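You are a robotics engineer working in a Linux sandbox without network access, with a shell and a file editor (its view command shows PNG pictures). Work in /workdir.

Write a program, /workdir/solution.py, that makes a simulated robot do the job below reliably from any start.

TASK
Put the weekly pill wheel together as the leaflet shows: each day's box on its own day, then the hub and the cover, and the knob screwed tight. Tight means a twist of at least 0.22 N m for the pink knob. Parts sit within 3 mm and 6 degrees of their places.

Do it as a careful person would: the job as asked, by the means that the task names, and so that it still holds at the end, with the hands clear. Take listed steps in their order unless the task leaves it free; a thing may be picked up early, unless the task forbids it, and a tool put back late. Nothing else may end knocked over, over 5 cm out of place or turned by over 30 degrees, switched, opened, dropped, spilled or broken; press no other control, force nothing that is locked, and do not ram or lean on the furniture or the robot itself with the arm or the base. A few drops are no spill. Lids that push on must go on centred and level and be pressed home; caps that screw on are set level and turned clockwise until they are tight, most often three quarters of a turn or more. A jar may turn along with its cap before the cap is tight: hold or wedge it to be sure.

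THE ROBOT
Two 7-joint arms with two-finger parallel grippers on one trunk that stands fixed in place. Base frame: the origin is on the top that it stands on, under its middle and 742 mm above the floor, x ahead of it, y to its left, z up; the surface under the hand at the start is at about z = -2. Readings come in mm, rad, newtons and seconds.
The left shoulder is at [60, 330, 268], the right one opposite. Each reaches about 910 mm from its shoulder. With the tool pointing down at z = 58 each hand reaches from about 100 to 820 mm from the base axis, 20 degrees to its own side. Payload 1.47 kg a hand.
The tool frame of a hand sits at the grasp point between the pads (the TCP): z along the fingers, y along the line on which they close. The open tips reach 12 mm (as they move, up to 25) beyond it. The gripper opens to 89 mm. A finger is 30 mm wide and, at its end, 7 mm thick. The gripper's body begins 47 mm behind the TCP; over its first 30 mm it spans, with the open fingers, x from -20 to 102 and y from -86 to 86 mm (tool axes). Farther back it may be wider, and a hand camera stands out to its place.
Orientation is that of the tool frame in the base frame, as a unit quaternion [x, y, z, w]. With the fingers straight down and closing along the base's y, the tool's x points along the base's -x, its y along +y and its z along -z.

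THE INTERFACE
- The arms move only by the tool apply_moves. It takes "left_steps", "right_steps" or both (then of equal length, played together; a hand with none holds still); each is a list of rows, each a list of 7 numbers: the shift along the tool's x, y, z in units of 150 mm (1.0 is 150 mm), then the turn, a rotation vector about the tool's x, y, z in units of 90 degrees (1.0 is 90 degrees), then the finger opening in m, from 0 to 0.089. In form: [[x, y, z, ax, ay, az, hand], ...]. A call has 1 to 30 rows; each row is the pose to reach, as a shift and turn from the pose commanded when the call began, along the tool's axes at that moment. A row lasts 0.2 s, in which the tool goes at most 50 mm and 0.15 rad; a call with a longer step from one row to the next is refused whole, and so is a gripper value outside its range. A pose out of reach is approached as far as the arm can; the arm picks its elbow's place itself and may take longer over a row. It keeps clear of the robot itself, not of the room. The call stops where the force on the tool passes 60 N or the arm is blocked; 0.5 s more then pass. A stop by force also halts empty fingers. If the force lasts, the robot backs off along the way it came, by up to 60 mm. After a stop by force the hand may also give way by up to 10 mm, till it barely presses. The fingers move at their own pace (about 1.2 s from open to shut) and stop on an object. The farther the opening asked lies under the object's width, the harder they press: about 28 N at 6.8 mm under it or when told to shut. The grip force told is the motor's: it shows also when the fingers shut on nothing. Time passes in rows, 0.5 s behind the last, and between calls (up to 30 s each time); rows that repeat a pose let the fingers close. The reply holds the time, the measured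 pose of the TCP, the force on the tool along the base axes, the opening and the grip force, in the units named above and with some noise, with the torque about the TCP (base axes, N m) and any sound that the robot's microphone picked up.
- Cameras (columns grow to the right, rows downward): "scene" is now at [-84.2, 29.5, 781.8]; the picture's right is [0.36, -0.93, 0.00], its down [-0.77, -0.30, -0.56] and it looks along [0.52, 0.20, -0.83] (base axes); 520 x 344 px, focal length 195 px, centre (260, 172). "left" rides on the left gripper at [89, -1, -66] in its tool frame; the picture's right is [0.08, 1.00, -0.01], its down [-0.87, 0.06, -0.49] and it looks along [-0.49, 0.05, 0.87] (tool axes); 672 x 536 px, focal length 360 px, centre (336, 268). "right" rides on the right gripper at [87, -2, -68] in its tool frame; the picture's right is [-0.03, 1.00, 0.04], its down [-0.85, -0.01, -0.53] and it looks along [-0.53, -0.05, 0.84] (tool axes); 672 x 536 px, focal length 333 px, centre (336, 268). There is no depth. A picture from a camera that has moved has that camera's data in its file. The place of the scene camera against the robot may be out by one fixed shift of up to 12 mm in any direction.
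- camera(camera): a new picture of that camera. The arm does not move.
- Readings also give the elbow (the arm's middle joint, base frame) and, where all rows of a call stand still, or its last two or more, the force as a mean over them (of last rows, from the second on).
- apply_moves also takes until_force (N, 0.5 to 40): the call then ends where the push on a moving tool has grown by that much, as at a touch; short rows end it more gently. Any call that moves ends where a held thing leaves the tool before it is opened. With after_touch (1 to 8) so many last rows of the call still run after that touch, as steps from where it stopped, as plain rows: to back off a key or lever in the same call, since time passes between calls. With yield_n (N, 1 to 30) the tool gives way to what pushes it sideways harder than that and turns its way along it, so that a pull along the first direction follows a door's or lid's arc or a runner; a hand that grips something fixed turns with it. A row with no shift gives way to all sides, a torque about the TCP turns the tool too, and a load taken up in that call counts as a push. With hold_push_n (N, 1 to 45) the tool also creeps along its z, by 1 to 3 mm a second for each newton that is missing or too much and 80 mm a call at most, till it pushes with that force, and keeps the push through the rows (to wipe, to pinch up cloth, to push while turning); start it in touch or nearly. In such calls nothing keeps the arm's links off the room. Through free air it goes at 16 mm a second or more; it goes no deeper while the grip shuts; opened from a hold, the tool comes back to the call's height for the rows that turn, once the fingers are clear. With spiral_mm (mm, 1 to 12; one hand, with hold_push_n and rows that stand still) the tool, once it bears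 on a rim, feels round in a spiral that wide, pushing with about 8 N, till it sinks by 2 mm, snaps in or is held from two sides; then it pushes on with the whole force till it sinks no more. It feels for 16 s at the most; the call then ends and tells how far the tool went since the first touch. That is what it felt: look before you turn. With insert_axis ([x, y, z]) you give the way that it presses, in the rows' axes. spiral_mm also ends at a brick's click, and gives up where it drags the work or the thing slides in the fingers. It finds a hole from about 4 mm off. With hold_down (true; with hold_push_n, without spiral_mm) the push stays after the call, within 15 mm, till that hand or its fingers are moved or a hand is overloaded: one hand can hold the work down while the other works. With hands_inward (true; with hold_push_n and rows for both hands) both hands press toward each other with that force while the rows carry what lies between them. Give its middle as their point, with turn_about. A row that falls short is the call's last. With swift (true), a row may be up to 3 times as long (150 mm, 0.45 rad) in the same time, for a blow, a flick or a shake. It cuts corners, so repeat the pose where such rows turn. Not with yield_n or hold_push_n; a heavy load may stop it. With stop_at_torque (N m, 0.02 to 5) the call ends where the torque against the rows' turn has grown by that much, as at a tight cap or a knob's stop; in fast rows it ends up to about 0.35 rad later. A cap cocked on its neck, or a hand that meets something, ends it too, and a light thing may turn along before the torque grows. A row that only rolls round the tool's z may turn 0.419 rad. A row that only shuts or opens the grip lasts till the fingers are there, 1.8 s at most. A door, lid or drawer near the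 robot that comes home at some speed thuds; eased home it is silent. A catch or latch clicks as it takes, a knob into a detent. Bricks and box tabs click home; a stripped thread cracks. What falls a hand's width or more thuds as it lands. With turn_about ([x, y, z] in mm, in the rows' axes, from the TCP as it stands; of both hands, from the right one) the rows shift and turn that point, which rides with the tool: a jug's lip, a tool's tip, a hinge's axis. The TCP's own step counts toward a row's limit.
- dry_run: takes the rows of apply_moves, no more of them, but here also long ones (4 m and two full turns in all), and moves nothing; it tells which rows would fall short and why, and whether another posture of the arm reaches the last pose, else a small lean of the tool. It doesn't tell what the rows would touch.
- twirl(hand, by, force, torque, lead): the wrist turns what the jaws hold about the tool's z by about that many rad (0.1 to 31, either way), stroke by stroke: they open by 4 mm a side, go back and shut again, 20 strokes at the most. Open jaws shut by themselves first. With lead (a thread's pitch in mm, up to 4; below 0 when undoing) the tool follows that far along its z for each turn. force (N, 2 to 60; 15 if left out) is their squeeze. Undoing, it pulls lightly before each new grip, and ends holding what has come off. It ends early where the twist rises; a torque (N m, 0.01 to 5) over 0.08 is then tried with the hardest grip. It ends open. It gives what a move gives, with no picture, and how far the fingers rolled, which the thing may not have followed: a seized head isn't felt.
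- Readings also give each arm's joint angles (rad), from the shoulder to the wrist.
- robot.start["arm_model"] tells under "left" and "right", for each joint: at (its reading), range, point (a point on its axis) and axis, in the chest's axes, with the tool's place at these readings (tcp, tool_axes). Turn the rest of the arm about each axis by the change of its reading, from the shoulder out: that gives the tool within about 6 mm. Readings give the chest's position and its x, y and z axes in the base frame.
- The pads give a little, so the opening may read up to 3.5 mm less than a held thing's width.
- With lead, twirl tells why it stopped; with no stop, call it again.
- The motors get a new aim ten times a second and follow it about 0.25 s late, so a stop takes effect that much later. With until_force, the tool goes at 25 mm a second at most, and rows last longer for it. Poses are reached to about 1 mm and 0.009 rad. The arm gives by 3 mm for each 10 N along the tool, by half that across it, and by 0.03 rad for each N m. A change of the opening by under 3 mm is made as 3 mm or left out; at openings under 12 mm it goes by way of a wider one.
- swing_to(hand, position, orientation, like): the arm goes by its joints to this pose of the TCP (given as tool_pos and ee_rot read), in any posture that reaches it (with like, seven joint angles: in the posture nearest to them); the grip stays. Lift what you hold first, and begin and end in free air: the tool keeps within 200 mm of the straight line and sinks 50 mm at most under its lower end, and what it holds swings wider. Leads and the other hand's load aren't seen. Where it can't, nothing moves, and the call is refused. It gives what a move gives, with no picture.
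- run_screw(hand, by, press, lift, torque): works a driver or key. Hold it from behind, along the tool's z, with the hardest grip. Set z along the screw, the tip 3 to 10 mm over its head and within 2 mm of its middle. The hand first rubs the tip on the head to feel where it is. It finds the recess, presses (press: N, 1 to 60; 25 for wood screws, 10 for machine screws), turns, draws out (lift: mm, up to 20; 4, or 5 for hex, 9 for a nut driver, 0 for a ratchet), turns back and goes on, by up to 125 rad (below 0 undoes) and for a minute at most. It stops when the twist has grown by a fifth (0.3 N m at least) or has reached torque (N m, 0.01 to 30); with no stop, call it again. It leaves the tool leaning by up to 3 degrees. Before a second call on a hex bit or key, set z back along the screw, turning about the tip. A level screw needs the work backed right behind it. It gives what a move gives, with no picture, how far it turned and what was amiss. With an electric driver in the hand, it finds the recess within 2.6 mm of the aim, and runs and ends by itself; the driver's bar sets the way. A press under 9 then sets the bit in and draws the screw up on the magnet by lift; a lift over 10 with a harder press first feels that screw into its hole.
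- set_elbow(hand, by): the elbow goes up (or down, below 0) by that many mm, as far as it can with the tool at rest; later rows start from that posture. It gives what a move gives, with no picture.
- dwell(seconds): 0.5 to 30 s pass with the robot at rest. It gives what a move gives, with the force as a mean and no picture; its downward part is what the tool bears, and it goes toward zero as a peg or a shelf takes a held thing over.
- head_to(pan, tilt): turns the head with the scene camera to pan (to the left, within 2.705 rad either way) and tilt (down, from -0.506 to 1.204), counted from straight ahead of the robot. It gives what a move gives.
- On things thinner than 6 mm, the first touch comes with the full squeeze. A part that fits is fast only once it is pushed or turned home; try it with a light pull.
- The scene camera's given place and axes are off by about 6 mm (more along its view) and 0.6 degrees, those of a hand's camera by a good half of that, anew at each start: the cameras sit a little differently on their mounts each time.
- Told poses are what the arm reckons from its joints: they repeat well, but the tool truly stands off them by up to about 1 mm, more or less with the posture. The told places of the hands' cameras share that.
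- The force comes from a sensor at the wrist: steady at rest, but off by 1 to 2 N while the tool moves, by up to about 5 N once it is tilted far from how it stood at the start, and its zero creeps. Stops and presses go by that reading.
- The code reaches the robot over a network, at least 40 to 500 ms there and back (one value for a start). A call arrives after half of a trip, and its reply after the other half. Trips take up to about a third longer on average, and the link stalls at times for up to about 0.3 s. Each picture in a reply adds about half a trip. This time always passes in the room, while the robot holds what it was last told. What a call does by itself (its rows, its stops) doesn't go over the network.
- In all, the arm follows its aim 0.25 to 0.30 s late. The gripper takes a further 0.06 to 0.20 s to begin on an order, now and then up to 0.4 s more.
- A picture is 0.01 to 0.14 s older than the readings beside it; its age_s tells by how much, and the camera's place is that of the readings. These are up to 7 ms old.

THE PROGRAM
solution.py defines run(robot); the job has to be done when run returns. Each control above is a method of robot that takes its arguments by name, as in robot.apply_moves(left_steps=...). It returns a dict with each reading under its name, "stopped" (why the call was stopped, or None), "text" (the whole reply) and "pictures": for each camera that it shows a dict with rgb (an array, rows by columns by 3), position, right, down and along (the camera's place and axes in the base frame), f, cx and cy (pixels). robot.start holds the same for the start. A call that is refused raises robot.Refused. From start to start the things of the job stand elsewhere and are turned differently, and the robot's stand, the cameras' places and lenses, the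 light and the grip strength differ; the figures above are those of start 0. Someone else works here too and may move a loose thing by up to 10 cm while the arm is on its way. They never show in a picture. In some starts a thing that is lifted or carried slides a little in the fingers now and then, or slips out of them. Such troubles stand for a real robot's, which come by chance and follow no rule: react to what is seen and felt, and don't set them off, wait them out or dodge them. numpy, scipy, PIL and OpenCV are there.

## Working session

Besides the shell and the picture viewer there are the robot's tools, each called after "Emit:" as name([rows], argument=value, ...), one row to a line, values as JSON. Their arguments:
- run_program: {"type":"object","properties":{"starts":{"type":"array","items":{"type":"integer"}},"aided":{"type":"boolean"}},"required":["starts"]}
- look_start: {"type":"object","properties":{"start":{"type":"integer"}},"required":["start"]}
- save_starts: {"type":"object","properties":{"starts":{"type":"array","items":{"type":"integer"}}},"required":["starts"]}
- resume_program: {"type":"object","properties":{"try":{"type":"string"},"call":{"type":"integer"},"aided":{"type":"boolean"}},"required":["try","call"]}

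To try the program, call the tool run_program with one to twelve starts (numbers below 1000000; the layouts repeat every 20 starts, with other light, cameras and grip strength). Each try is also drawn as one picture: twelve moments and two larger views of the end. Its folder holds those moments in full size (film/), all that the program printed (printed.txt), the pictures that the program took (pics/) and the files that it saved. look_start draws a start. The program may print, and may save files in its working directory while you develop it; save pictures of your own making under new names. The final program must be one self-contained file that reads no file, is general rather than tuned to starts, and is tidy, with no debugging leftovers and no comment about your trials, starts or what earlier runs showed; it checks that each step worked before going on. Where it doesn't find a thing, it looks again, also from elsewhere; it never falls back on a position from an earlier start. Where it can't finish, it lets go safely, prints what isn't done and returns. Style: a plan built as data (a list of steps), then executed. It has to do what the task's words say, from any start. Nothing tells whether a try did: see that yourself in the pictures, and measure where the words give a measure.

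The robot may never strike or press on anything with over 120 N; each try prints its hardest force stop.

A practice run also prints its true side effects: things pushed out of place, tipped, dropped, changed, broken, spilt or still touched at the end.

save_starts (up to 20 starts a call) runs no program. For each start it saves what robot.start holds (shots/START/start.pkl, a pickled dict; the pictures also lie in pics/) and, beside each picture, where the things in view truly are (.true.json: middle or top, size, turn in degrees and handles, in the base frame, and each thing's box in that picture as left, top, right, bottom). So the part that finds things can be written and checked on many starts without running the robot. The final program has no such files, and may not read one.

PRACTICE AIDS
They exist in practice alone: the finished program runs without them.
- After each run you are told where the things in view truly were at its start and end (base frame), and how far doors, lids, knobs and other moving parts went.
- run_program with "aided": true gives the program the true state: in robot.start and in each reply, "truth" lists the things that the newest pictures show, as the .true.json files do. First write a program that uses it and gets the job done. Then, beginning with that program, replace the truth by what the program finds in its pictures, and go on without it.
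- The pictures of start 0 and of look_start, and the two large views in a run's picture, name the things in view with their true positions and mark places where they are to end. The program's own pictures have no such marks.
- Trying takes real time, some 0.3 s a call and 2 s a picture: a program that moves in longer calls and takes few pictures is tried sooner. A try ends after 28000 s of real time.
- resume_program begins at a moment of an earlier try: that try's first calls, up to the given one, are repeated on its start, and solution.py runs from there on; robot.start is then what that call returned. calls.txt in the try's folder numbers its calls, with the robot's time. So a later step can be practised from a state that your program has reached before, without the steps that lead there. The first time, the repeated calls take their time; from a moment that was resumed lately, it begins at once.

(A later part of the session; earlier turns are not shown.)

View /tmp/a.png

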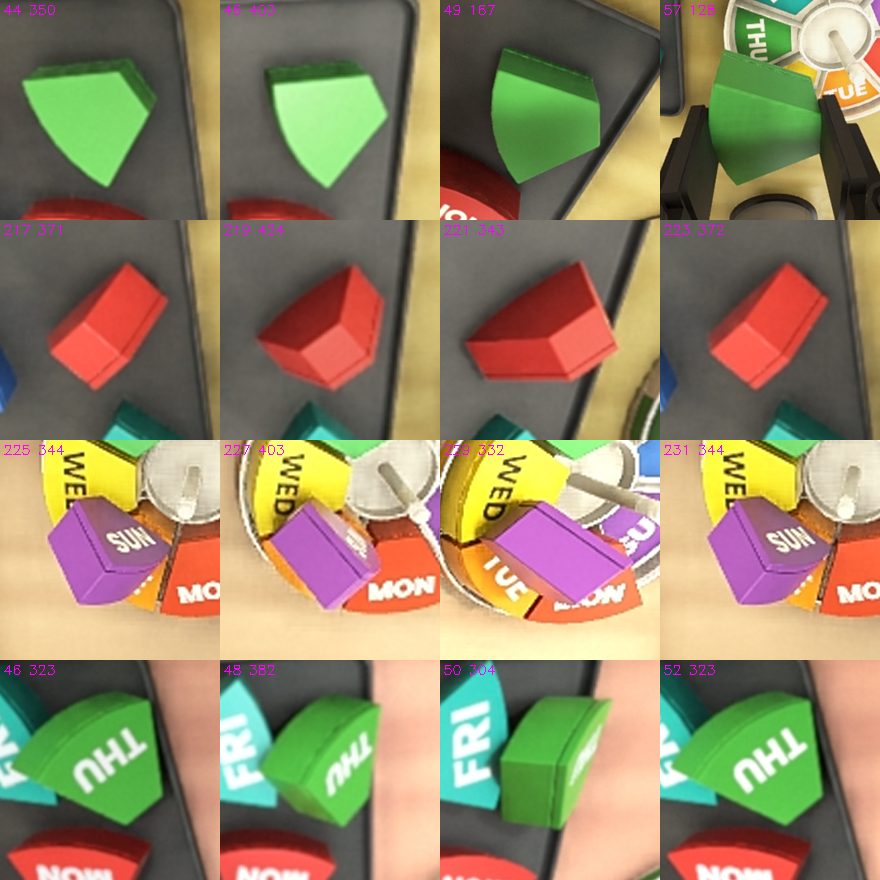

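```bash
cd /workdir && wc -l src/*.py dev/* 2>/dev/null | tail -50 && cat src/a_geometry.py src/b_shapes.py
```

```text
    22 dev/clear.py
    16 dev/crop.py
    19 dev/dist.py
     4 dev/ed.py
    30 dev/exp1.py
    19 dev/exp2.py
    14 dev/fric.py
    22 dev/full_test.py
    17 dev/held_data.py
    36 dev/held_test.py
    31 dev/hues.py
    23 dev/inject.py
    19 dev/knob10.py
    24 dev/knob11.py
    27 dev/knob12.py
    25 dev/knob2.py
     9 dev/knob3.py
    21 dev/knob4.py
    24 dev/knob5.py
    21 dev/knob6.py
    17 dev/knob7.py
    21 dev/knob8.py
    30 dev/knob9.py
     4 dev/lg.sh
    46 dev/m1.py
    48 dev/m2.py
     8 dev/m3.py
     5 dev/mk.sh
    19 dev/mont.py
   103 dev/motion.py
    11 dev/moves.py
    32 dev/off.py
     8 dev/pic.py
    23 dev/probe.py
    67 dev/replay.py
     9 dev/res.py
    21 dev/slides.py
    14 dev/summ.py
    17 dev/t1.py
    14 dev/t2.py
    36 dev/t3.py
    28 dev/t4.py
    18 dev/t5.py
    20 dev/t6.py
     9 dev/t7.py
     8 dev/t8.py
    13 dev/tw.py
    23 dev/vis0.py
    80 dev/wrap.py
  2748 total
"""Put the weekly pill wheel together: seven day boxes, hub, cover, and the knob screwed tight.

Lengths are in mm, angles in rad, poses are 4 x 4 matrices in the base frame. Things are found
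by fitting their outlines to the edges and colours in the pictures.
"""
from collections import namedtuple
from contextlib import suppress
from functools import cached_property
from itertools import product

import cv2
import numpy as np
from numpy.linalg import inv, norm
from scipy.spatial.transform import Rotation

UP = np.array([0.0, 0.0, 1.0])


# ---------------------------------------------------------------------------------- poses

def shift(x=0.0, y=0.0, z=0.0):
    pose = np.eye(4)
    pose[:3, 3] = x, y, z
    return pose


def turn(x=0.0, y=0.0, z=0.0):
    pose = np.eye(4)
    pose[:3, :3] = cv2.Rodrigues(np.array([x, y, z], float))[0]
    return pose


def grow(factor):
    return np.diag([factor, factor, factor, 1.0])


def nudge(six):
    return shift(*six[:3]) @ turn(*six[3:6])


def rotvec(pose):
    return Rotation.from_matrix(pose[:3, :3]).as_rotvec()


def wrap(angle):
    return (angle + np.pi) % (2 * np.pi) - np.pi


def bearing(vector):
    return np.arctan2(vector[1], vector[0])


def unit(vectors):
    return vectors / np.maximum(norm(vectors, axis=-1, keepdims=True), 1e-9)


def tilt(pose):
    return np.arccos(np.clip(pose[2, 2], -1, 1))


def lean_and_heading(pose):
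    """Split a turn into a lean of its z axis (rotation vector) and a heading about that axis."""
    lean = unit(np.cross(UP, pose[:3, 2])) * tilt(pose)
    return lean, bearing((turn(*-lean) @ pose)[:3, 0])


def apart(a, b):
    return norm(a[:3, 3] - b[:3, 3])


DOWN = turn(x=np.pi)


def hand_pose(x, y, z, heading):
    """Fingers straight down, the hand's camera standing out toward heading."""
    return shift(x, y, z) @ turn(z=heading) @ DOWN


def tip_reach(gap):
    """How far the finger tips stand beyond the TCP; they swing on 55 mm links."""
    return np.sqrt(55.0 ** 2 - (gap / 2 - 9.0) ** 2) - 30.0


# ---------------------------------------------------------------------------------- shapes

class Shape:
    """What a camera can see of a thing.

    samples: for each a point, the direction of its edge and, on a round flank, the normal.
    kinds: for each sample a spot's colour, or "top" (an edge that shows from all sides), "foot" (one that is
    easily mistaken for those behind it) or "edge".
    solids: convex bodies, each given by its bounding planes.
    """
    EDGES = ("top", "edge", "foot")

    def __init__(self, samples=(), kinds="edge", solids=()):
        self.samples = np.reshape(samples, (-1, 3, 4))
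        self.kinds, self.solids = np.broadcast_to(kinds, len(self.samples)), list(solids)

    def __add__(self, other):
        return Shape(np.r_[self.samples, other.samples], np.r_[self.kinds, other.kinds], self.solids + other.solids)

    def at(self, pose):
        back = inv(pose)
        return Shape(self.samples @ pose.T, self.kinds, [planes @ back for planes in self.solids])

    @property
    def plain(self):
        chosen = np.isin(self.kinds, ("top", "edge"))
        return Shape(self.samples[chosen], self.kinds[chosen], self.solids)

    @property
    def edges(self):
        return self.samples[np.isin(self.kinds, self.EDGES)]

    @property
    def spots(self):
        return {kind: self.samples[self.kinds == kind] for kind in np.setdiff1d(self.kinds, self.EDGES)}

    def distance(self, points):
        """About how far each point lies outside the solids."""
        return np.min([np.full(len(points), 999.0)] + [(points @ planes.T).max(1) for planes in self.solids], axis=0)


def outline(corners, z, kind="edge", spacing=2.5):
    """Edge samples round a level polygon."""
    samples = []
    for a, b in zip(corners, np.roll(corners, -1, axis=0)):
        count = max(1, round(norm(b - a) / spacing))
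        samples += [[[*(a + (b - a) * (i + 0.5) / count), z, 1], [*unit(b - a), 0, 0], [0] * 4] for i in range(count)]
    return Shape(samples, kind)


def uprights(corners, low, high, flank=False):
    """Upright edges at a polygon's corners; those of a round flank show only against the background."""
    return Shape([[[*corner, z, 1], [0, 0, 1, 0], [*unit(corner) * flank, 0, 0]]
                  for corner in corners for z in np.arange(low + 2, high - 1, 3.0)])


def painted(colour, places, z):
    return Shape([[[x, y, z, 1], [0] * 4, [0] * 4] for x, y in places], colour)


def solid(corners, low, high):
    normals = unit(np.roll(corners, -1, axis=0) - corners) @ [[0, -1], [1, 0]]
    sides = np.c_[normals, np.zeros(len(corners)), -(normals * corners).sum(1)]
    return Shape(solids=[np.r_[sides, [[0, 0, 1, -high], [0, 0, -1, low]]]])


def circle(radius, count=36):
    angles = np.arange(count) * 2 * np.pi / count
    return np.c_[np.cos(angles), np.sin(angles)] * radius / np.cos(np.pi / count)


def oblong(x0, x1, y0, y1):
    return np.array([[x0, y0], [x1, y0], [x1, y1], [x0, y1]], float)


def drum(radius, low, high):
    return uprights(circle(radius), low, high, flank=True) + solid(circle(radius, 18), low, high)


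# The wheel at its nominal size; its true size is measured. The days run clockwise from Monday, along x.
DAYS = ("red", "orange", "yellow", "green", "teal", "blue", "purple")
SECTOR = 2 * np.pi / len(DAYS)
WHEEL_RADIUS, FLOOR, LIDS, COVER_PLATE, POST_TOP, BOX_MIDDLE = 78.0, 5.0, 32.0, 36.5, 60.0, 50.55
BESIDE_LETTERS = [(35, 0), (39, 8), (39, -8), (44, 0), (45, 13), (45, -13), (66, 13), (66, -13)]


def wedge(inner, outer, inset):
    """A day's outline: flat inside, round outside, its sides set in from the rays between the days."""
    half_width = inner * np.tan(SECTOR / 2) - inset / np.cos(SECTOR / 2)
    angles = np.linspace(-1, 1, 9) * (SECTOR / 2 - np.arcsin(inset / outer))
    return np.r_[[[inner, -half_width]], outer * np.c_[np.cos(angles), np.sin(angles)], [[inner, half_width]]]


def day_turn(colour):
    return turn(z=-SECTOR * DAYS.index(colour))


def label_shape(colour):
    """A day's coloured label on the dish's floor."""
    return (outline(wedge(31, 71.6, 4.1), 5.1, "top") + painted(colour, BESIDE_LETTERS, 5.1)).at(day_turn(colour))


def dish_shape():
    shape = outline(circle(77.7, 96), 15.1) + outline(circle(24.2, 60), 13) + outline(circle(3.1, 12), POST_TOP)
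    shape += drum(4, FLOOR, POST_TOP - 1.5) + solid(circle(77, 21), -40, FLOOR - 1)
    for day in range(7):
        shape += solid(oblong(24.3, 26.3, -12, 12), 0, 13).at(turn(z=day * SECTOR))
        shape += solid(oblong(26, 75, -1, 1), 0, 13).at(turn(z=(day + 0.5) * SECTOR))
    for third in range(21):
        shape += solid(oblong(74.3, 77.3, -11.7, 11.7), 0, 14.5).at(turn(z=third * SECTOR / 3))
    return shape


def box_shape(colour):
    corners = wedge(27.6, 73.5, 1.9)
    shape = outline(corners, 27, "top") + outline(corners, 1, "foot") + uprights(corners[[0, 1, -2, -1]], 2, 24)
    return (shape + solid(corners, 0, 27) + painted(colour, BESIDE_LETTERS, 27)).at(shift(-BOX_MIDDLE))


def hub_shape():
    return outline(circle(13), 28, "top") + outline(circle(6, 18), 28, "top") + outline(circle(13), 0) + drum(13, 0, 28)


def cover_shape():
    boss = outline(circle(19), 22, "top") + outline(circle(4.5, 18), 22, "top") + solid(circle(19, 18), 10, 22)
    return boss + outline(circle(77.8, 48), 6, "top", spacing=10) + outline(circle(75.2, 48), 6, spacing=10)


def knob_shape():
    top = outline(circle(12.9, 18), 21, "top", spacing=5) + outline(circle(16), 18, "top") + painted("pink", circle(9, 8), 21)
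    return top + outline(circle(16), 0.3) + drum(16, 0, 18) + solid(circle(13, 18), 0, 21)


def leaflet_shape():
    """The leaflet's face with its last drawing, leaning away from the middle of its foot."""
    face = oblong(0, 297, -210, 210)
    lines = outline(face, 0, "top", spacing=10) + outline(circle(45) + (62, -150), 0, "top", spacing=10)
    paper = painted("white", product((6, 120, 250), range(-200, 201, 100)), 0)
    return (lines + paper + solid(face, -300, 0)).at(turn(y=np.radians(-62)))


def finger_shape(gap):
    tip, pad = tip_reach(gap), gap / 2
    finger = solid(oblong(-15, 15, pad, pad + 14), tip - 42, tip) + solid(oblong(-18, 18, pad + 4, 86), -50, tip - 20)
    return finger + finger.at(turn(z=np.pi))
```

```bash
cd /workdir && cat src/c_vision.py src/d_arms.py
```

```text
# ---------------------------------------------------------------------------------- seeing

HUES = {"red": (335, 385), "orange": (16, 47), "yellow": (35, 78), "green": (80, 152), "teal": (144, 199),
        "blue": (191, 245), "purple": (245, 322), "pink": (310, 372)}


class View:
    """A picture. correction is where its camera was found to sit, from where it is said to."""

    def __init__(self, picture, correction=np.eye(4), fingers=Shape()):
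        axes = Rotation.from_matrix(np.transpose([picture["right"], picture["down"], picture["along"]]))
        self.pose = shift(*picture["position"]) @ turn(*axes.as_rotvec()) @ correction
        self.focal, self.centre = picture["f"], np.array([picture["cx"], picture["cy"]]) - 0.5
        self.image = cv2.GaussianBlur(np.float32(picture["rgb"]), (0, 0), 0.7)
        self.size, self.fingers = np.array(self.image.shape[1::-1]), fingers
        self.slopes = [cv2.Sobel(self.image, -1, 1, 0) / 8, cv2.Sobel(self.image, -1, 0, 1) / 8]

    @cached_property
    def grain(self):
        """Near a clear edge the cosine and sine of twice its normal's angle, elsewhere about zero."""
        u, v = self.slopes
        parts = np.dstack([part.sum(2) for part in (u * u - v * v, 2 * u * v, u * u + v * v)])
        parts = cv2.GaussianBlur(parts, (0, 0), 1.0)
        return parts[..., :2] / (parts[..., 2:] + 50)

    @cached_property
    def colours(self):
        """For each colour how surely a pixel has it. The hues of wood count fully only where they are rich."""
        hue, saturation, value = cv2.split(cv2.cvtColor(self.image, cv2.COLOR_RGB2HSV))
        sure = np.clip(saturation * value / 20 - 0.5, 0, 1)
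        sure *= np.where((hue > 5) & (hue < 72), np.clip(saturation / 0.75, 0, 1), 1)
        masks = {name: sure * np.interp(hue, (low, low + 8, high - 8, high), (0, 1, 1, 0), period=360)
                 for name, (low, high) in HUES.items()}
        return {**masks, "white": np.float32((saturation < 0.3) & (value > 130))}

    def pixels(self, points):
        local = points @ inv(self.pose).T
        return local[..., :2] / np.maximum(local[..., 2:3], 1) * self.focal + self.centre

    def shows(self, pixels, margin=3):
        return ((pixels > margin) & (pixels < self.size - 1 - margin)).all(-1)

    def look_up(self, table, pixels):
        column, row = np.moveaxis(np.clip(pixels + 0.5, 0, self.size - 1).astype(int), -1, 0)
        return table[row, column] * self.shows(pixels, 0)

    def trace(self, points, directions):
        """Where edge samples fall in the picture, and their normals there."""
        pixels = self.pixels(points)
        return pixels, unit(self.pixels(points + directions) - pixels) @ [[0, -1], [1, 0]]

    def unhidden(self, samples, solids):
        points, flanks = samples[:, 0], samples[:, 2]
        rays = unit(self.pose[:, 3] - points)
        clear = self.shows(self.pixels(points)) & (abs((rays * flanks).sum(1)) <= 0.09 * norm(rays[:, :2], axis=1))
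        for planes in solids + self.fingers.solids:
            rate = rays @ planes.T
            cut = (0.6 - points @ planes.T) / np.where(rate == 0, 1e-9, rate)
            enter, leave = np.where(rate < 0, cut, -np.inf).max(1), np.where(rate >= 0, cut, np.inf).min(1)
            clear &= (enter > leave) | (leave < 3) | ((enter < 0) & flanks.any(1) & (leave < 12))
        return clear

    def nearest_edges(self, pixels, normals, reach):
        """For each sample the way along its normal to the likeliest edge, and how clear that is (0 to 1)."""
        ways = np.arange(-reach - 0.5, reach + 0.6, 0.5)
        lines = np.float32(pixels[:, None] + normals[:, None] * ways[:, None])
        strength = norm(sum(cv2.remap(slope, lines, None, cv2.INTER_CUBIC) * share[:, None, None]
                            for slope, share in zip(self.slopes, normals.T)), axis=2)
        before, here, after = strength[:, :-2], strength[:, 1:-1], strength[:, 2:]
        clarity = (here > before) * (here >= after) * here ** 2 / (here ** 2 + 25)
        peaks = ways[1:-1] + 0.25 * (after - before) / np.maximum(2 * here - before - after, 1e-6) * (clarity > 0)
        best = np.arange(len(pixels)), (clarity * here ** 0.3 * np.exp(-(peaks / reach) ** 2)).argmax(1)
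        return peaks[best], clarity[best]


class Fit:
    """A shape's pose, drawn from a guess to the edges in some views.

    leeway says how far the guess may be out: three shifts and three turns in its own axes and,
    if given, a figure for the size and six more for the camera's pose. change holds what was found for them.
    support is the share of the unhidden samples that lie on an edge, colour that of the spots with their colour.
    """

    def __init__(self, views, shape, guess, leeway, hiders=Shape(), reaches=(), camera_shift=(0, 0, 0)):
        self.shape, self.hiders, self.guess = shape, hiders, guess
        self.change, self.support, self.colour = np.r_[np.zeros(7), camera_shift, 0, 0, 0], 0.0, 0.0
        leeway = np.r_[leeway, np.zeros(13 - len(leeway))] + 1e-9
        amounts = self.change / leeway
        zoom = views[0].focal / apart(views[0].pose, guess)
        for reach in reaches or np.geomspace(max(3, 3 * zoom), max(1.5, 0.7 * zoom), 4):
            slopes, misses, clarity = map(np.concatenate, zip(*(self.measure(view, reach) for view in views)))
            if len(misses) < 30:
                return
            slopes = slopes * leeway
            wanted = misses + slopes @ amounts
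            for spread in np.geomspace(reach, 0.8, 8):
                weighted = slopes.T * clarity / (1 + (misses / spread) ** 2) ** 2
                amounts = np.linalg.solve(weighted @ slopes + np.eye(13), weighted @ wanted)
                misses = wanted - slopes @ amounts
            self.change = amounts * leeway
        self.support = np.mean(clarity * np.exp(-misses ** 2 / (0.7 + 0.15 * zoom ** 2)))
        self.colour = self.colour_match(views[0])

    @property
    def score(self):
        return self.support * self.colour

    def is_good(self, least_support, least_colour=0.3):
        return self.support > least_support and self.colour > least_colour

    @property
    def pose(self):
        return self.guess @ nudge(self.change)

    def placed(self, view, change):
        return view.pose @ inv(view.pose @ nudge(change[7:])) @ self.guess @ nudge(change) @ grow(1 + change[6])

    def measure(self, view, reach):
        """How the samples move with each unknown, how far they miss their edges, and how clear these are."""
        here = self.shape.at(self.placed(view, self.change))
        clear = view.unhidden(here.edges, here.solids + self.hiders.solids)
        if not clear.any():
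            return np.zeros((0, 13)), np.zeros(0), np.zeros(0)
        pixels, normals = view.trace(here.edges[clear, 0], here.edges[clear, 1])
        points = self.shape.edges[clear, 0]
        moved = [view.pixels(points @ self.placed(view, self.change + step).T) for step in 1e-4 * np.eye(13)]
        return ((moved - pixels) * normals).sum(2).T / 1e-4, *view.nearest_edges(pixels, normals, reach)

    def colour_match(self, view):
        here, matches = self.shape.at(self.placed(view, self.change)), [1.0]
        for colour, spots in here.spots.items():
            spots = spots[view.unhidden(spots, here.solids + self.hiders.solids)]
            matches += list(view.look_up(view.colours[colour], view.pixels(spots[:, 0])))
        return np.mean(matches)


def likeliest(view, shape, around, reach, swing, step, count):
    """The best few on a grid of poses, shifted by up to reach in a pose's xy plane and turned by up to swing."""
    def steps(most, size):
        return np.arange(-round(most / size), round(most / size) + 1) * size

    edges, spots = shape.samples[shape.kinds == "top"], shape.spots
    edges = edges[::1 + len(edges) // 150]
    blur = 0.35 * step * view.focal / apart(view.pose, around)
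    grain = cv2.GaussianBlur(view.grain, (0, 0), blur) @ [1, 1j]
    places = around @ np.array([shift(x, y) for x, y in product(steps(reach, step), repeat=2)])
    places = places[view.shows(view.pixels(places[:, :, 3]), -40)]
    kept, scores = [], []
    for angle in steps(swing, step / norm(edges[:, 0, :2], axis=1).mean()):
        poses = (places @ turn(z=angle)).swapaxes(1, 2)
        score = np.mean([view.look_up(view.colours[colour], view.pixels(spot[:, 0] @ poses)).mean(1)
                         for colour, spot in spots.items()] or [np.ones(len(poses))], axis=0)
        likely = score >= 0.7 * score.max(initial=0)
        poses, score = poses[likely], score[likely]
        pixels, normals = view.trace(edges[:, 0] @ poses, edges[:, 1] @ poses)
        score *= (view.look_up(grain, pixels) * (normals @ [1, -1j]) ** 2).real.mean(1)
        best = np.argsort(-score)[:200]
        kept.append(poses[best].swapaxes(1, 2))
        scores.append(score[best])
    poses, chosen = np.concatenate(kept)[np.argsort(-np.concatenate(scores))], []
    while len(poses) and len(chosen) < count:
        chosen.append(poses[0])
        poses = poses[norm((poses - poses[0]) @ edges[::8, 0].T, axis=1).max(1) > 4 * step]
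    return chosen


def seek(view, shape, around, reach, swing, step, leeway, hiders=Shape(), count=2):
    """Fits of a shape near a pose, the best first: a rough search, a fine one, then drawn to the edges."""
    fine = min(step / 2, 2.5 * apart(view.pose, around) / view.focal)
    guesses = [around]
    for rough in likeliest(view, shape, around, reach, swing, step, count):
        guesses += likeliest(view, shape, rough, step, min(swing, 0.12), fine, 1)
    return sorted((Fit([view], shape, guess, leeway, hiders) for guess in guesses), key=lambda fit: -fit.score)


# ---------------------------------------------------------------------------------- moving

SHOULDERS = {"left": np.array([60.0, 330.0]), "right": np.array([60.0, -330.0])}
ROBOT_BODY = sum((solid(circle(70), -20, 330).at(shift(*place)) for place in SHOULDERS.values()),
                 solid(circle(55), -20, 900))
HAND_BALLS = np.array([[97, 0, -72, 1], [0, 58, -60, 1], [0, -58, -60, 1], [0, 0, -130, 1], [0, 0, -275, 1]])
HAND_RADII = np.array([32, 30, 30, 55, 65])
NEAREST_WRIST, MOST_ROLL, WIDE_OPEN, TRAVEL_HEIGHT = 200.0, 2.85, 89.0, 135.0


class Trouble(Exception):
    """A step did not work out."""


class Link:
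    """The robot and its latest readings."""

    def __init__(self, robot):
        self.robot, self.readings = robot, dict(robot.start)

    def call(self, name, **arguments):
        try:
            reply = getattr(self.robot, name)(**arguments)
        except self.robot.Refused as refusal:
            raise Trouble(f"{name} was refused: {refusal}") from refusal
        self.readings.update(reply)
        return reply


class Arm:
    def __init__(self, link, side):
        self.link, self.side, self.shoulder = link, side, SHOULDERS[side]
        self.sign = np.sign(self.shoulder[1])
        self.asked_gap = WIDE_OPEN
        self.camera_correction, self.is_calibrated = np.eye(4), False
        self.table_height = 0.0

    def read(self, name):
        return np.array(self.link.readings[f"{self.side}_{name}"])

    @property
    def pose(self):
        return shift(*self.read("tool_pos")) @ turn(*Rotation.from_quat(self.read("ee_rot")).as_rotvec())

    @property
    def gap(self):
        return float(self.read("finger_gap"))

    @property
    def is_holding(self):
        return self.gap > self.asked_gap + 3

    def outward(self, pose):
        return bearing(pose[:2, 3] - self.shoulder)

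    def roll(self, pose):
        """The wrist's turn at a pose, counted from where the camera stands away from the shoulder."""
        return wrap(lean_and_heading(pose @ DOWN)[1] - self.outward(pose))

    def over(self, place, height, roll=0.0):
        return hand_pose(*(place[:3, 3] + height * UP), self.outward(place) + roll)

    def room(self, pose, obstacles):
        """The least margin of a pose, in mm, against obstacles and the arm's own limits."""
        balls = HAND_BALLS @ pose.T
        return min(*(obstacles.distance(balls) - HAND_RADII), norm(balls[-1, :2] - self.shoulder) - NEAREST_WRIST,
                   60 * (MOST_ROLL - abs(self.roll(pose))))

    def look(self):
        picture = self.link.call("camera", camera=self.side)["pictures"][self.side]
        return View(picture, self.camera_correction, finger_shape(self.gap).at(self.pose))

    def play(self, steps, **options):
        """Run steps that are given in the tool's axes; False if the call was stopped."""
        rows = [np.r_[step[:3, 3] / 150, rotvec(step) / (np.pi / 2), self.asked_gap / 1000].tolist() for step in steps]
        return not self.link.call("apply_moves", **{f"{self.side}_steps": rows}, **options)["stopped"]

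    def path(self, start, goal, step=30.0):
        """Poses that lead round the shoulder to a goal, without passing the wrist's stop."""
        a, b = (np.r_[norm(pose[:2, 3] - self.shoulder), pose[2, 3], self.outward(pose), self.roll(pose),
                      lean_and_heading(pose @ DOWN)[0]] for pose in (start, goal))
        way = b - a
        length, angle = norm([*way[:2], way[2] * max(a[0], b[0])]), abs(way[2] + way[3]) + norm(way[4:])
        return [shift(*self.shoulder + radius * np.array([np.cos(outward), np.sin(outward)]), z)
                @ turn(*lean) @ turn(z=outward + roll) @ DOWN
                for radius, z, outward, roll, *lean in np.linspace(a, b, int(max(length / step, angle / 0.14)) + 2)[1:]]

    def move(self, goal, step=30.0, **options):
        """Go to a pose; True if it was reached."""
        path = self.path(self.pose, goal, step) + [goal]
        if not all(self.play(inv(self.pose) @ path[i:i + 21], **options) for i in range(0, len(path), 21)):
            return False
        return apart(goal, self.pose) < 8 and norm(rotvec(inv(goal) @ self.pose)) < 0.08

    def go(self, goal, step=30.0):
        if not self.move(goal, step):
            raise Trouble(f"the {self.side} hand did not get to its place")

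    def rise_to(self, height):
        if self.pose[2, 3] < height - 2:
            self.move(shift(z=height - self.pose[2, 3]) @ self.pose, step=20)

    def feel_to(self, goal, step=2.0):
        """Go gently to a pose; False if something was touched on the way."""
        return self.move(goal, step, until_force=3.5)

    def swing(self, goal):
        """Go by the joints, into the posture with the elbow above the shoulder."""
        like = [-self.sign * self.outward(goal), -0.1, 0, 2.4, 0, 1.0, self.sign * self.roll(goal)]
        self.link.call("swing_to", hand=self.side, position=goal[:3, 3].tolist(), like=np.array(like).tolist(),
                       orientation=Rotation.from_matrix(goal[:3, :3]).as_quat().tolist())
        if apart(goal, self.pose) > 10:
            raise Trouble(f"the {self.side} arm was stopped in a swing")

    def push(self, way):
        """Shift the tool's aim along the base's axes, whether or not something holds the tool back."""
        self.play([shift(*way @ self.pose[:3, :3])] * 3)

    def twist(self, axis, angle, step=0.14, **options):
        """Turn the tool clockwise round the upright through a place; False if that was stopped."""
        for part in np.diff(np.linspace(0, angle, int(abs(angle) / 3) + 2)):
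            back = inv(self.pose)
            turns = [turn(*-share * back[:3, 2]) for share in np.linspace(0, part, int(abs(part) / step) + 2)[1:]]
            if not self.play(turns, turn_about=(back @ axis)[:3, 3].tolist(), **options):
                return False
        return True

    def set_gap(self, gap):
        if abs(gap - self.asked_gap) > 0.5:
            self.asked_gap = float(np.clip(gap, 0, WIDE_OPEN))
            self.play([np.eye(4)])
```

```bash
cd /workdir && cat src/e_parts.py
```

```text
# ---------------------------------------------------------------------------------- the parts

BOX_ORDER = ("green", "yellow", "orange", "red", "purple", "blue", "teal")
SQUEEZE = 9.0

# tool: the tool's pose in the part's frame; direct: the part can be put in its seat with this grip.
Grip = namedtuple("Grip", "tool width lean direct")


class Part:
    """A round part that goes on the post.

    depth is how far the fingers reach down its sides, mouth how high over its seat it meets the post or
    its pocket, and below the height engaged it is surely on or in them.
    pose is where it was last seen lying, in_dish where it sits in the dish once it is seated.
    """
    swing = 0.0

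    def __init__(self, name, scale, shape, seat, radius, height, width, depth, mouth, engaged, most_lean=0.0):
        self.name, self.scale, self.most_lean = name, scale, most_lean
        self.shape, self.seat = shape.at(grow(scale)), grow(scale) @ seat @ grow(1 / scale)
        self.radius, self.height, self.width = radius * scale, height * scale, width * scale
        self.depth, self.mouth, self.engaged = depth * scale, mouth * scale, engaged * scale
        self.pose = self.in_dish = self.arm = None
        self.failed_grips = []

    def pinches(self):
        """Where the fingers can close on the part: a frame with y between the pads, the width, and if it seats so."""
        return [(turn(z=angle), self.width, True) for angle in np.arange(6) * np.pi / 6]

    def grips(self):
        for (frame, width, direct), flip, lean in product(self.pinches(), (0, np.pi), np.arange(-4, 5) * 0.11):
            tips = shift(z=self.height - self.depth) @ frame @ turn(z=flip) @ turn(y=lean)
            yield Grip(tips @ shift(z=tip_reach(width)) @ DOWN, width, lean, direct and bool(abs(lean) <= self.most_lean))

    def misfit(self, in_dish):
        """How far from its seat the part is at a pose in the dish: sideways, upward, and turned."""
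        off = inv(self.seat) @ in_dish
        middle = off @ [0, 0, self.height / 2, 1]
        return norm(middle[:2]), middle[2] - self.height / 2, norm(rotvec(off)) if self.swing else tilt(off)


class Box(Part):
    swing = np.pi

    def __init__(self, colour, scale):
        super().__init__(f"{colour} box", scale, box_shape(colour), day_turn(colour) @ shift(BOX_MIDDLE, 0, FLOOR),
                         radius=35, height=27, width=46, depth=8.5, mouth=10, engaged=4)
        self.colour = colour

    def pinches(self):
        """From inside to outside, away from a lone neighbour; else from a side to the corner across."""
        aside = 0 if self.colour in (BOX_ORDER[0], BOX_ORDER[-1]) else 4.5
        across = [shift(-BOX_MIDDLE * self.scale, 0, -4) @ turn(z=-side * SECTOR / 2)
                  @ shift(47.3 * self.scale, side * 29.1 * self.scale) for side in (1, -1)]
        return [(shift(y=aside) @ turn(z=np.pi / 2), self.width, True)] + [
            (frame, 54.4 * self.scale, False) for frame in across]


def finger_room(tool, gap, others):
    """How far the finger tips keep from other things."""
    corners = product((-15, -7, 0, 7, 15), (-gap / 2 - 7.5, -gap / 2, gap / 2, gap / 2 + 7.5), [tip_reach(gap)], [1])
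    return others.distance(np.array(list(corners)) @ tool.T).min()


def levelled(pose):
    return shift(*pose[:3, 3]) @ turn(z=lean_and_heading(pose)[1])


class Table:
    """What is known about the things on the table, and how pictures bring it up to date."""
    LYING = (5, 5, 5, 0.1, 0.1, 0.1)

    def __init__(self):
        self.leaflet, self.leaflet_pose = Shape(), np.eye(4)
        self.dish = self.first_dish = None
        self.set_scale(1.0)

    def set_scale(self, scale):
        self.scale, self.dish_shape = scale, dish_shape().at(grow(scale))
        self.boxes = [Box(colour, scale) for colour in BOX_ORDER]
        self.hub = Part("hub", scale, hub_shape(), shift(z=FLOOR),
                        radius=13, height=28, width=26, depth=11, mouth=55, engaged=30, most_lean=0.25)
        self.cover = Part("cover", scale, cover_shape(), shift(z=27),
                          radius=WHEEL_RADIUS, height=22, width=38, depth=9.5, mouth=27, engaged=3, most_lean=0.5)
        self.knob = Part("knob", scale, knob_shape(), shift(z=49),
                         radius=16, height=21, width=32, depth=15, mouth=11, engaged=10.2)
        self.parts = self.boxes + [self.hub, self.cover, self.knob]

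    @property
    def obstacles(self):
        return ROBOT_BODY + self.leaflet

    @property
    def is_full(self):
        """Whether the cover is due. Through it the wheel looks pale, and one day much like the next."""
        return all(part.in_dish is not None for part in self.boxes + [self.hub])

    def seated(self, but=None):
        """The seated parts, in the dish's frame."""
        return sum((part.shape.at(part.in_dish) for part in self.parts
                    if part.in_dish is not None and part is not but), Shape())

    def wheel(self, but=None):
        """The dish with its seated parts and the labels that still show, in its own frame."""
        labels = sum((label_shape(box.colour) for box in self.boxes if box.in_dish is None and box is not but), Shape())
        shape = self.dish_shape + labels.at(grow(self.scale)) + self.seated(but)
        return shape.plain if self.is_full else shape

    def loose(self, but=None):
        return [part for part in self.parts if part.pose is not None and part.in_dish is None and part is not but]

    def others(self, part):
        return sum((other.shape.at(other.pose) for other in self.loose(part)), self.wheel(part).at(self.dish))

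    def spot_leaflet(self, view):
        fit = seek(view, leaflet_shape(), shift(500), 260, 0.4, 7, (15, 15, 4, 0, 0, 0.1), count=5)[0]
        if fit.is_good(0.35):
            self.leaflet, self.leaflet_pose = leaflet_shape().at(fit.pose), fit.pose
        return fit.is_good(0.35)

    def accept_dish(self, fit):
        """Note the dish's pose if the fit is good."""
        if not fit.is_good(0.3 if self.is_full else 0.5):
            return False
        self.dish, self.first_dish = fit.pose, fit.pose if self.first_dish is None else self.first_dish
        return True

    def spot_dish(self, view, height, sizes=(1.0,), but=None):
        """Look for the dish all over a picture. Gives its size against the known one, or None."""
        around, reach = (shift(320, 0, height), 260) if self.dish is None else (shift(*self.dish[:2, 3], height), 160)
        wheel, leeway = self.wheel(but), (5, 5, 1, 0, 0, 0.1, np.ptp(sizes) / 4)
        fits = [(seek(view, wheel.at(grow(size)), rough, 9, 0.15, 3, leeway, count=1)[0], size)
                for rough in likeliest(view, wheel, around, reach, SECTOR / 2 if self.is_full else np.pi, 8, 2)
                for size in sizes]
        for fit, size in sorted(fits, key=lambda pair: -pair[0].score):
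            if self.accept_dish(fit):
                return size * (1 + fit.change[6])
        return None

    def correct_first_sight(self):
        """The scene camera's place is out by one shift; the dish, once measured, shows by which."""
        if apart(self.dish, self.first_dish) < 35:
            way = shift(*(self.dish - self.first_dish)[:3, 3])
            self.leaflet, self.first_dish = self.leaflet.at(way), self.dish

    def track_dish(self, view, height, hiders=Shape(), but=None):
        """Find the dish close to where it was; False if it isn't there."""
        hiders = sum((part.shape.at(part.pose) for part in self.loose()), hiders)
        around, swing = shift(z=height - self.dish[2, 3]) @ self.dish, SECTOR / 2 if self.is_full else 0.12
        return self.accept_dish(seek(view, self.wheel(but), around, 9, swing, 3, (3, 3, 0.2, 0, 0, 0.05), hiders, 1)[0])

    def is_label(self, view, part, fit):
        """Whether what was taken for a box is its label in the dish, which has the same colour."""
        if part not in self.boxes:
            return False
        rays = unit(np.array([fit.pose @ shift(z=part.height), self.dish @ part.seat])[:, :, 3] - view.pose[:, 3])
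        label = label_shape(part.colour).at(grow(self.scale))
        return (norm(rays[0] - rays[1]) * apart(view.pose, fit.pose) < 15
                and Fit([view], label, self.dish, (1, 1), self.wheel().at(self.dish)).score > fit.score)

    def spot(self, view, part, around, reach, step):
        """Look for a part near a pose, and note where it lies; False if it isn't there."""
        for fit in seek(view, part.shape, around, reach, part.swing, step, self.LYING, self.others(part), count=4):
            if fit.is_good(0.55) and fit.pose[2, 3] > self.dish[2, 3] - 6 and not self.is_label(view, part, fit):
                if tilt(fit.pose) < 0.07:
                    fit = Fit([view], part.shape, levelled(fit.pose), (2, 2, 2, 0, 0, 0.05), self.others(part))
                part.pose = fit.pose
                return True
        return False

    def check_seats(self, view, parts):
        """Measure how these parts sit in the dish, and note which are seated; a hidden one stays as it was."""
        taken = {part: part.seat if part.in_dish is None else part.in_dish for part in parts}
        hiders = sum((part.shape.at(pose) for part, pose in taken.items()), self.seated()).at(self.dish)
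        if self.cover.in_dish is None and self.cover not in parts:
            labels = sum((label_shape(box.colour) for box in self.boxes if box not in parts), Shape())
            bare = Fit([view], self.dish_shape + labels.at(grow(self.scale)), self.dish, (1, 1, 0, 0, 0, 0.003), hiders)
            self.dish = bare.pose if bare.is_good(0.5) else self.dish
        for part, in_dish in taken.items():
            shape, pose, others, swing = part.shape.plain, self.dish @ in_dish, self.others(part), min(part.swing, 0.1)
            flat = seek(view, shape, pose, 2, swing / 2, 2, (1, 1, 0.2, 0, 0, swing / 3), others, count=1)[0]
            free = seek(view, shape, pose, 6, swing, 2, self.LYING, others)[0]
            if flat.support == 0 and part.in_dish is not None:
                continue
            fit = free if free.support > flat.support + 0.08 else flat
            aside, above, turned = part.misfit(inv(self.dish) @ fit.pose)
            part.pose, part.in_dish = fit.pose if fit.is_good(0.55) else None, None
            if fit.is_good(0.55) and aside < 2.6 and above < 2.6 and turned < 0.08:
                part.in_dish = inv(self.dish) @ flat.pose

    def clear_place(self, view, part):
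        """The nearest bare place where the part's arm can come straight down on it."""
        x, y = np.mgrid[100:600:2.0, -600:600:2.0]
        points = np.c_[x.ravel(), y.ravel(), np.full(x.size, self.dish[2, 3] + 4), np.ones(x.size)]
        bare = view.look_up((norm(view.grain, axis=2) < 0.7) & (view.colours["blue"] < 0.7), view.pixels(points))
        for radius, pose in [(other.radius, other.pose) for other in self.loose()] + [(WHEEL_RADIUS + 25, self.dish)]:
            bare &= norm(points - pose[:, 3], axis=1) > radius
        room = 2 * cv2.distanceTransform(np.uint8(bare).reshape(x.shape), cv2.DIST_L2, 5).ravel() - part.radius
        handy = (norm(points[:, :2] - part.arm.shoulder, axis=1) > NEAREST_WRIST + 30) & (points[:, 0] > 170)
        handy &= self.obstacles.distance(points) > 100
        merit = np.where(handy & (room > 6), np.minimum(room, 20) - 0.04 * norm(points - part.pose[:, 3], axis=1), -999)
        if merit.max() == -999:
            raise Trouble(f"no bare place for the {part.name}")
        return shift(*points[merit.argmax(), :3])
```

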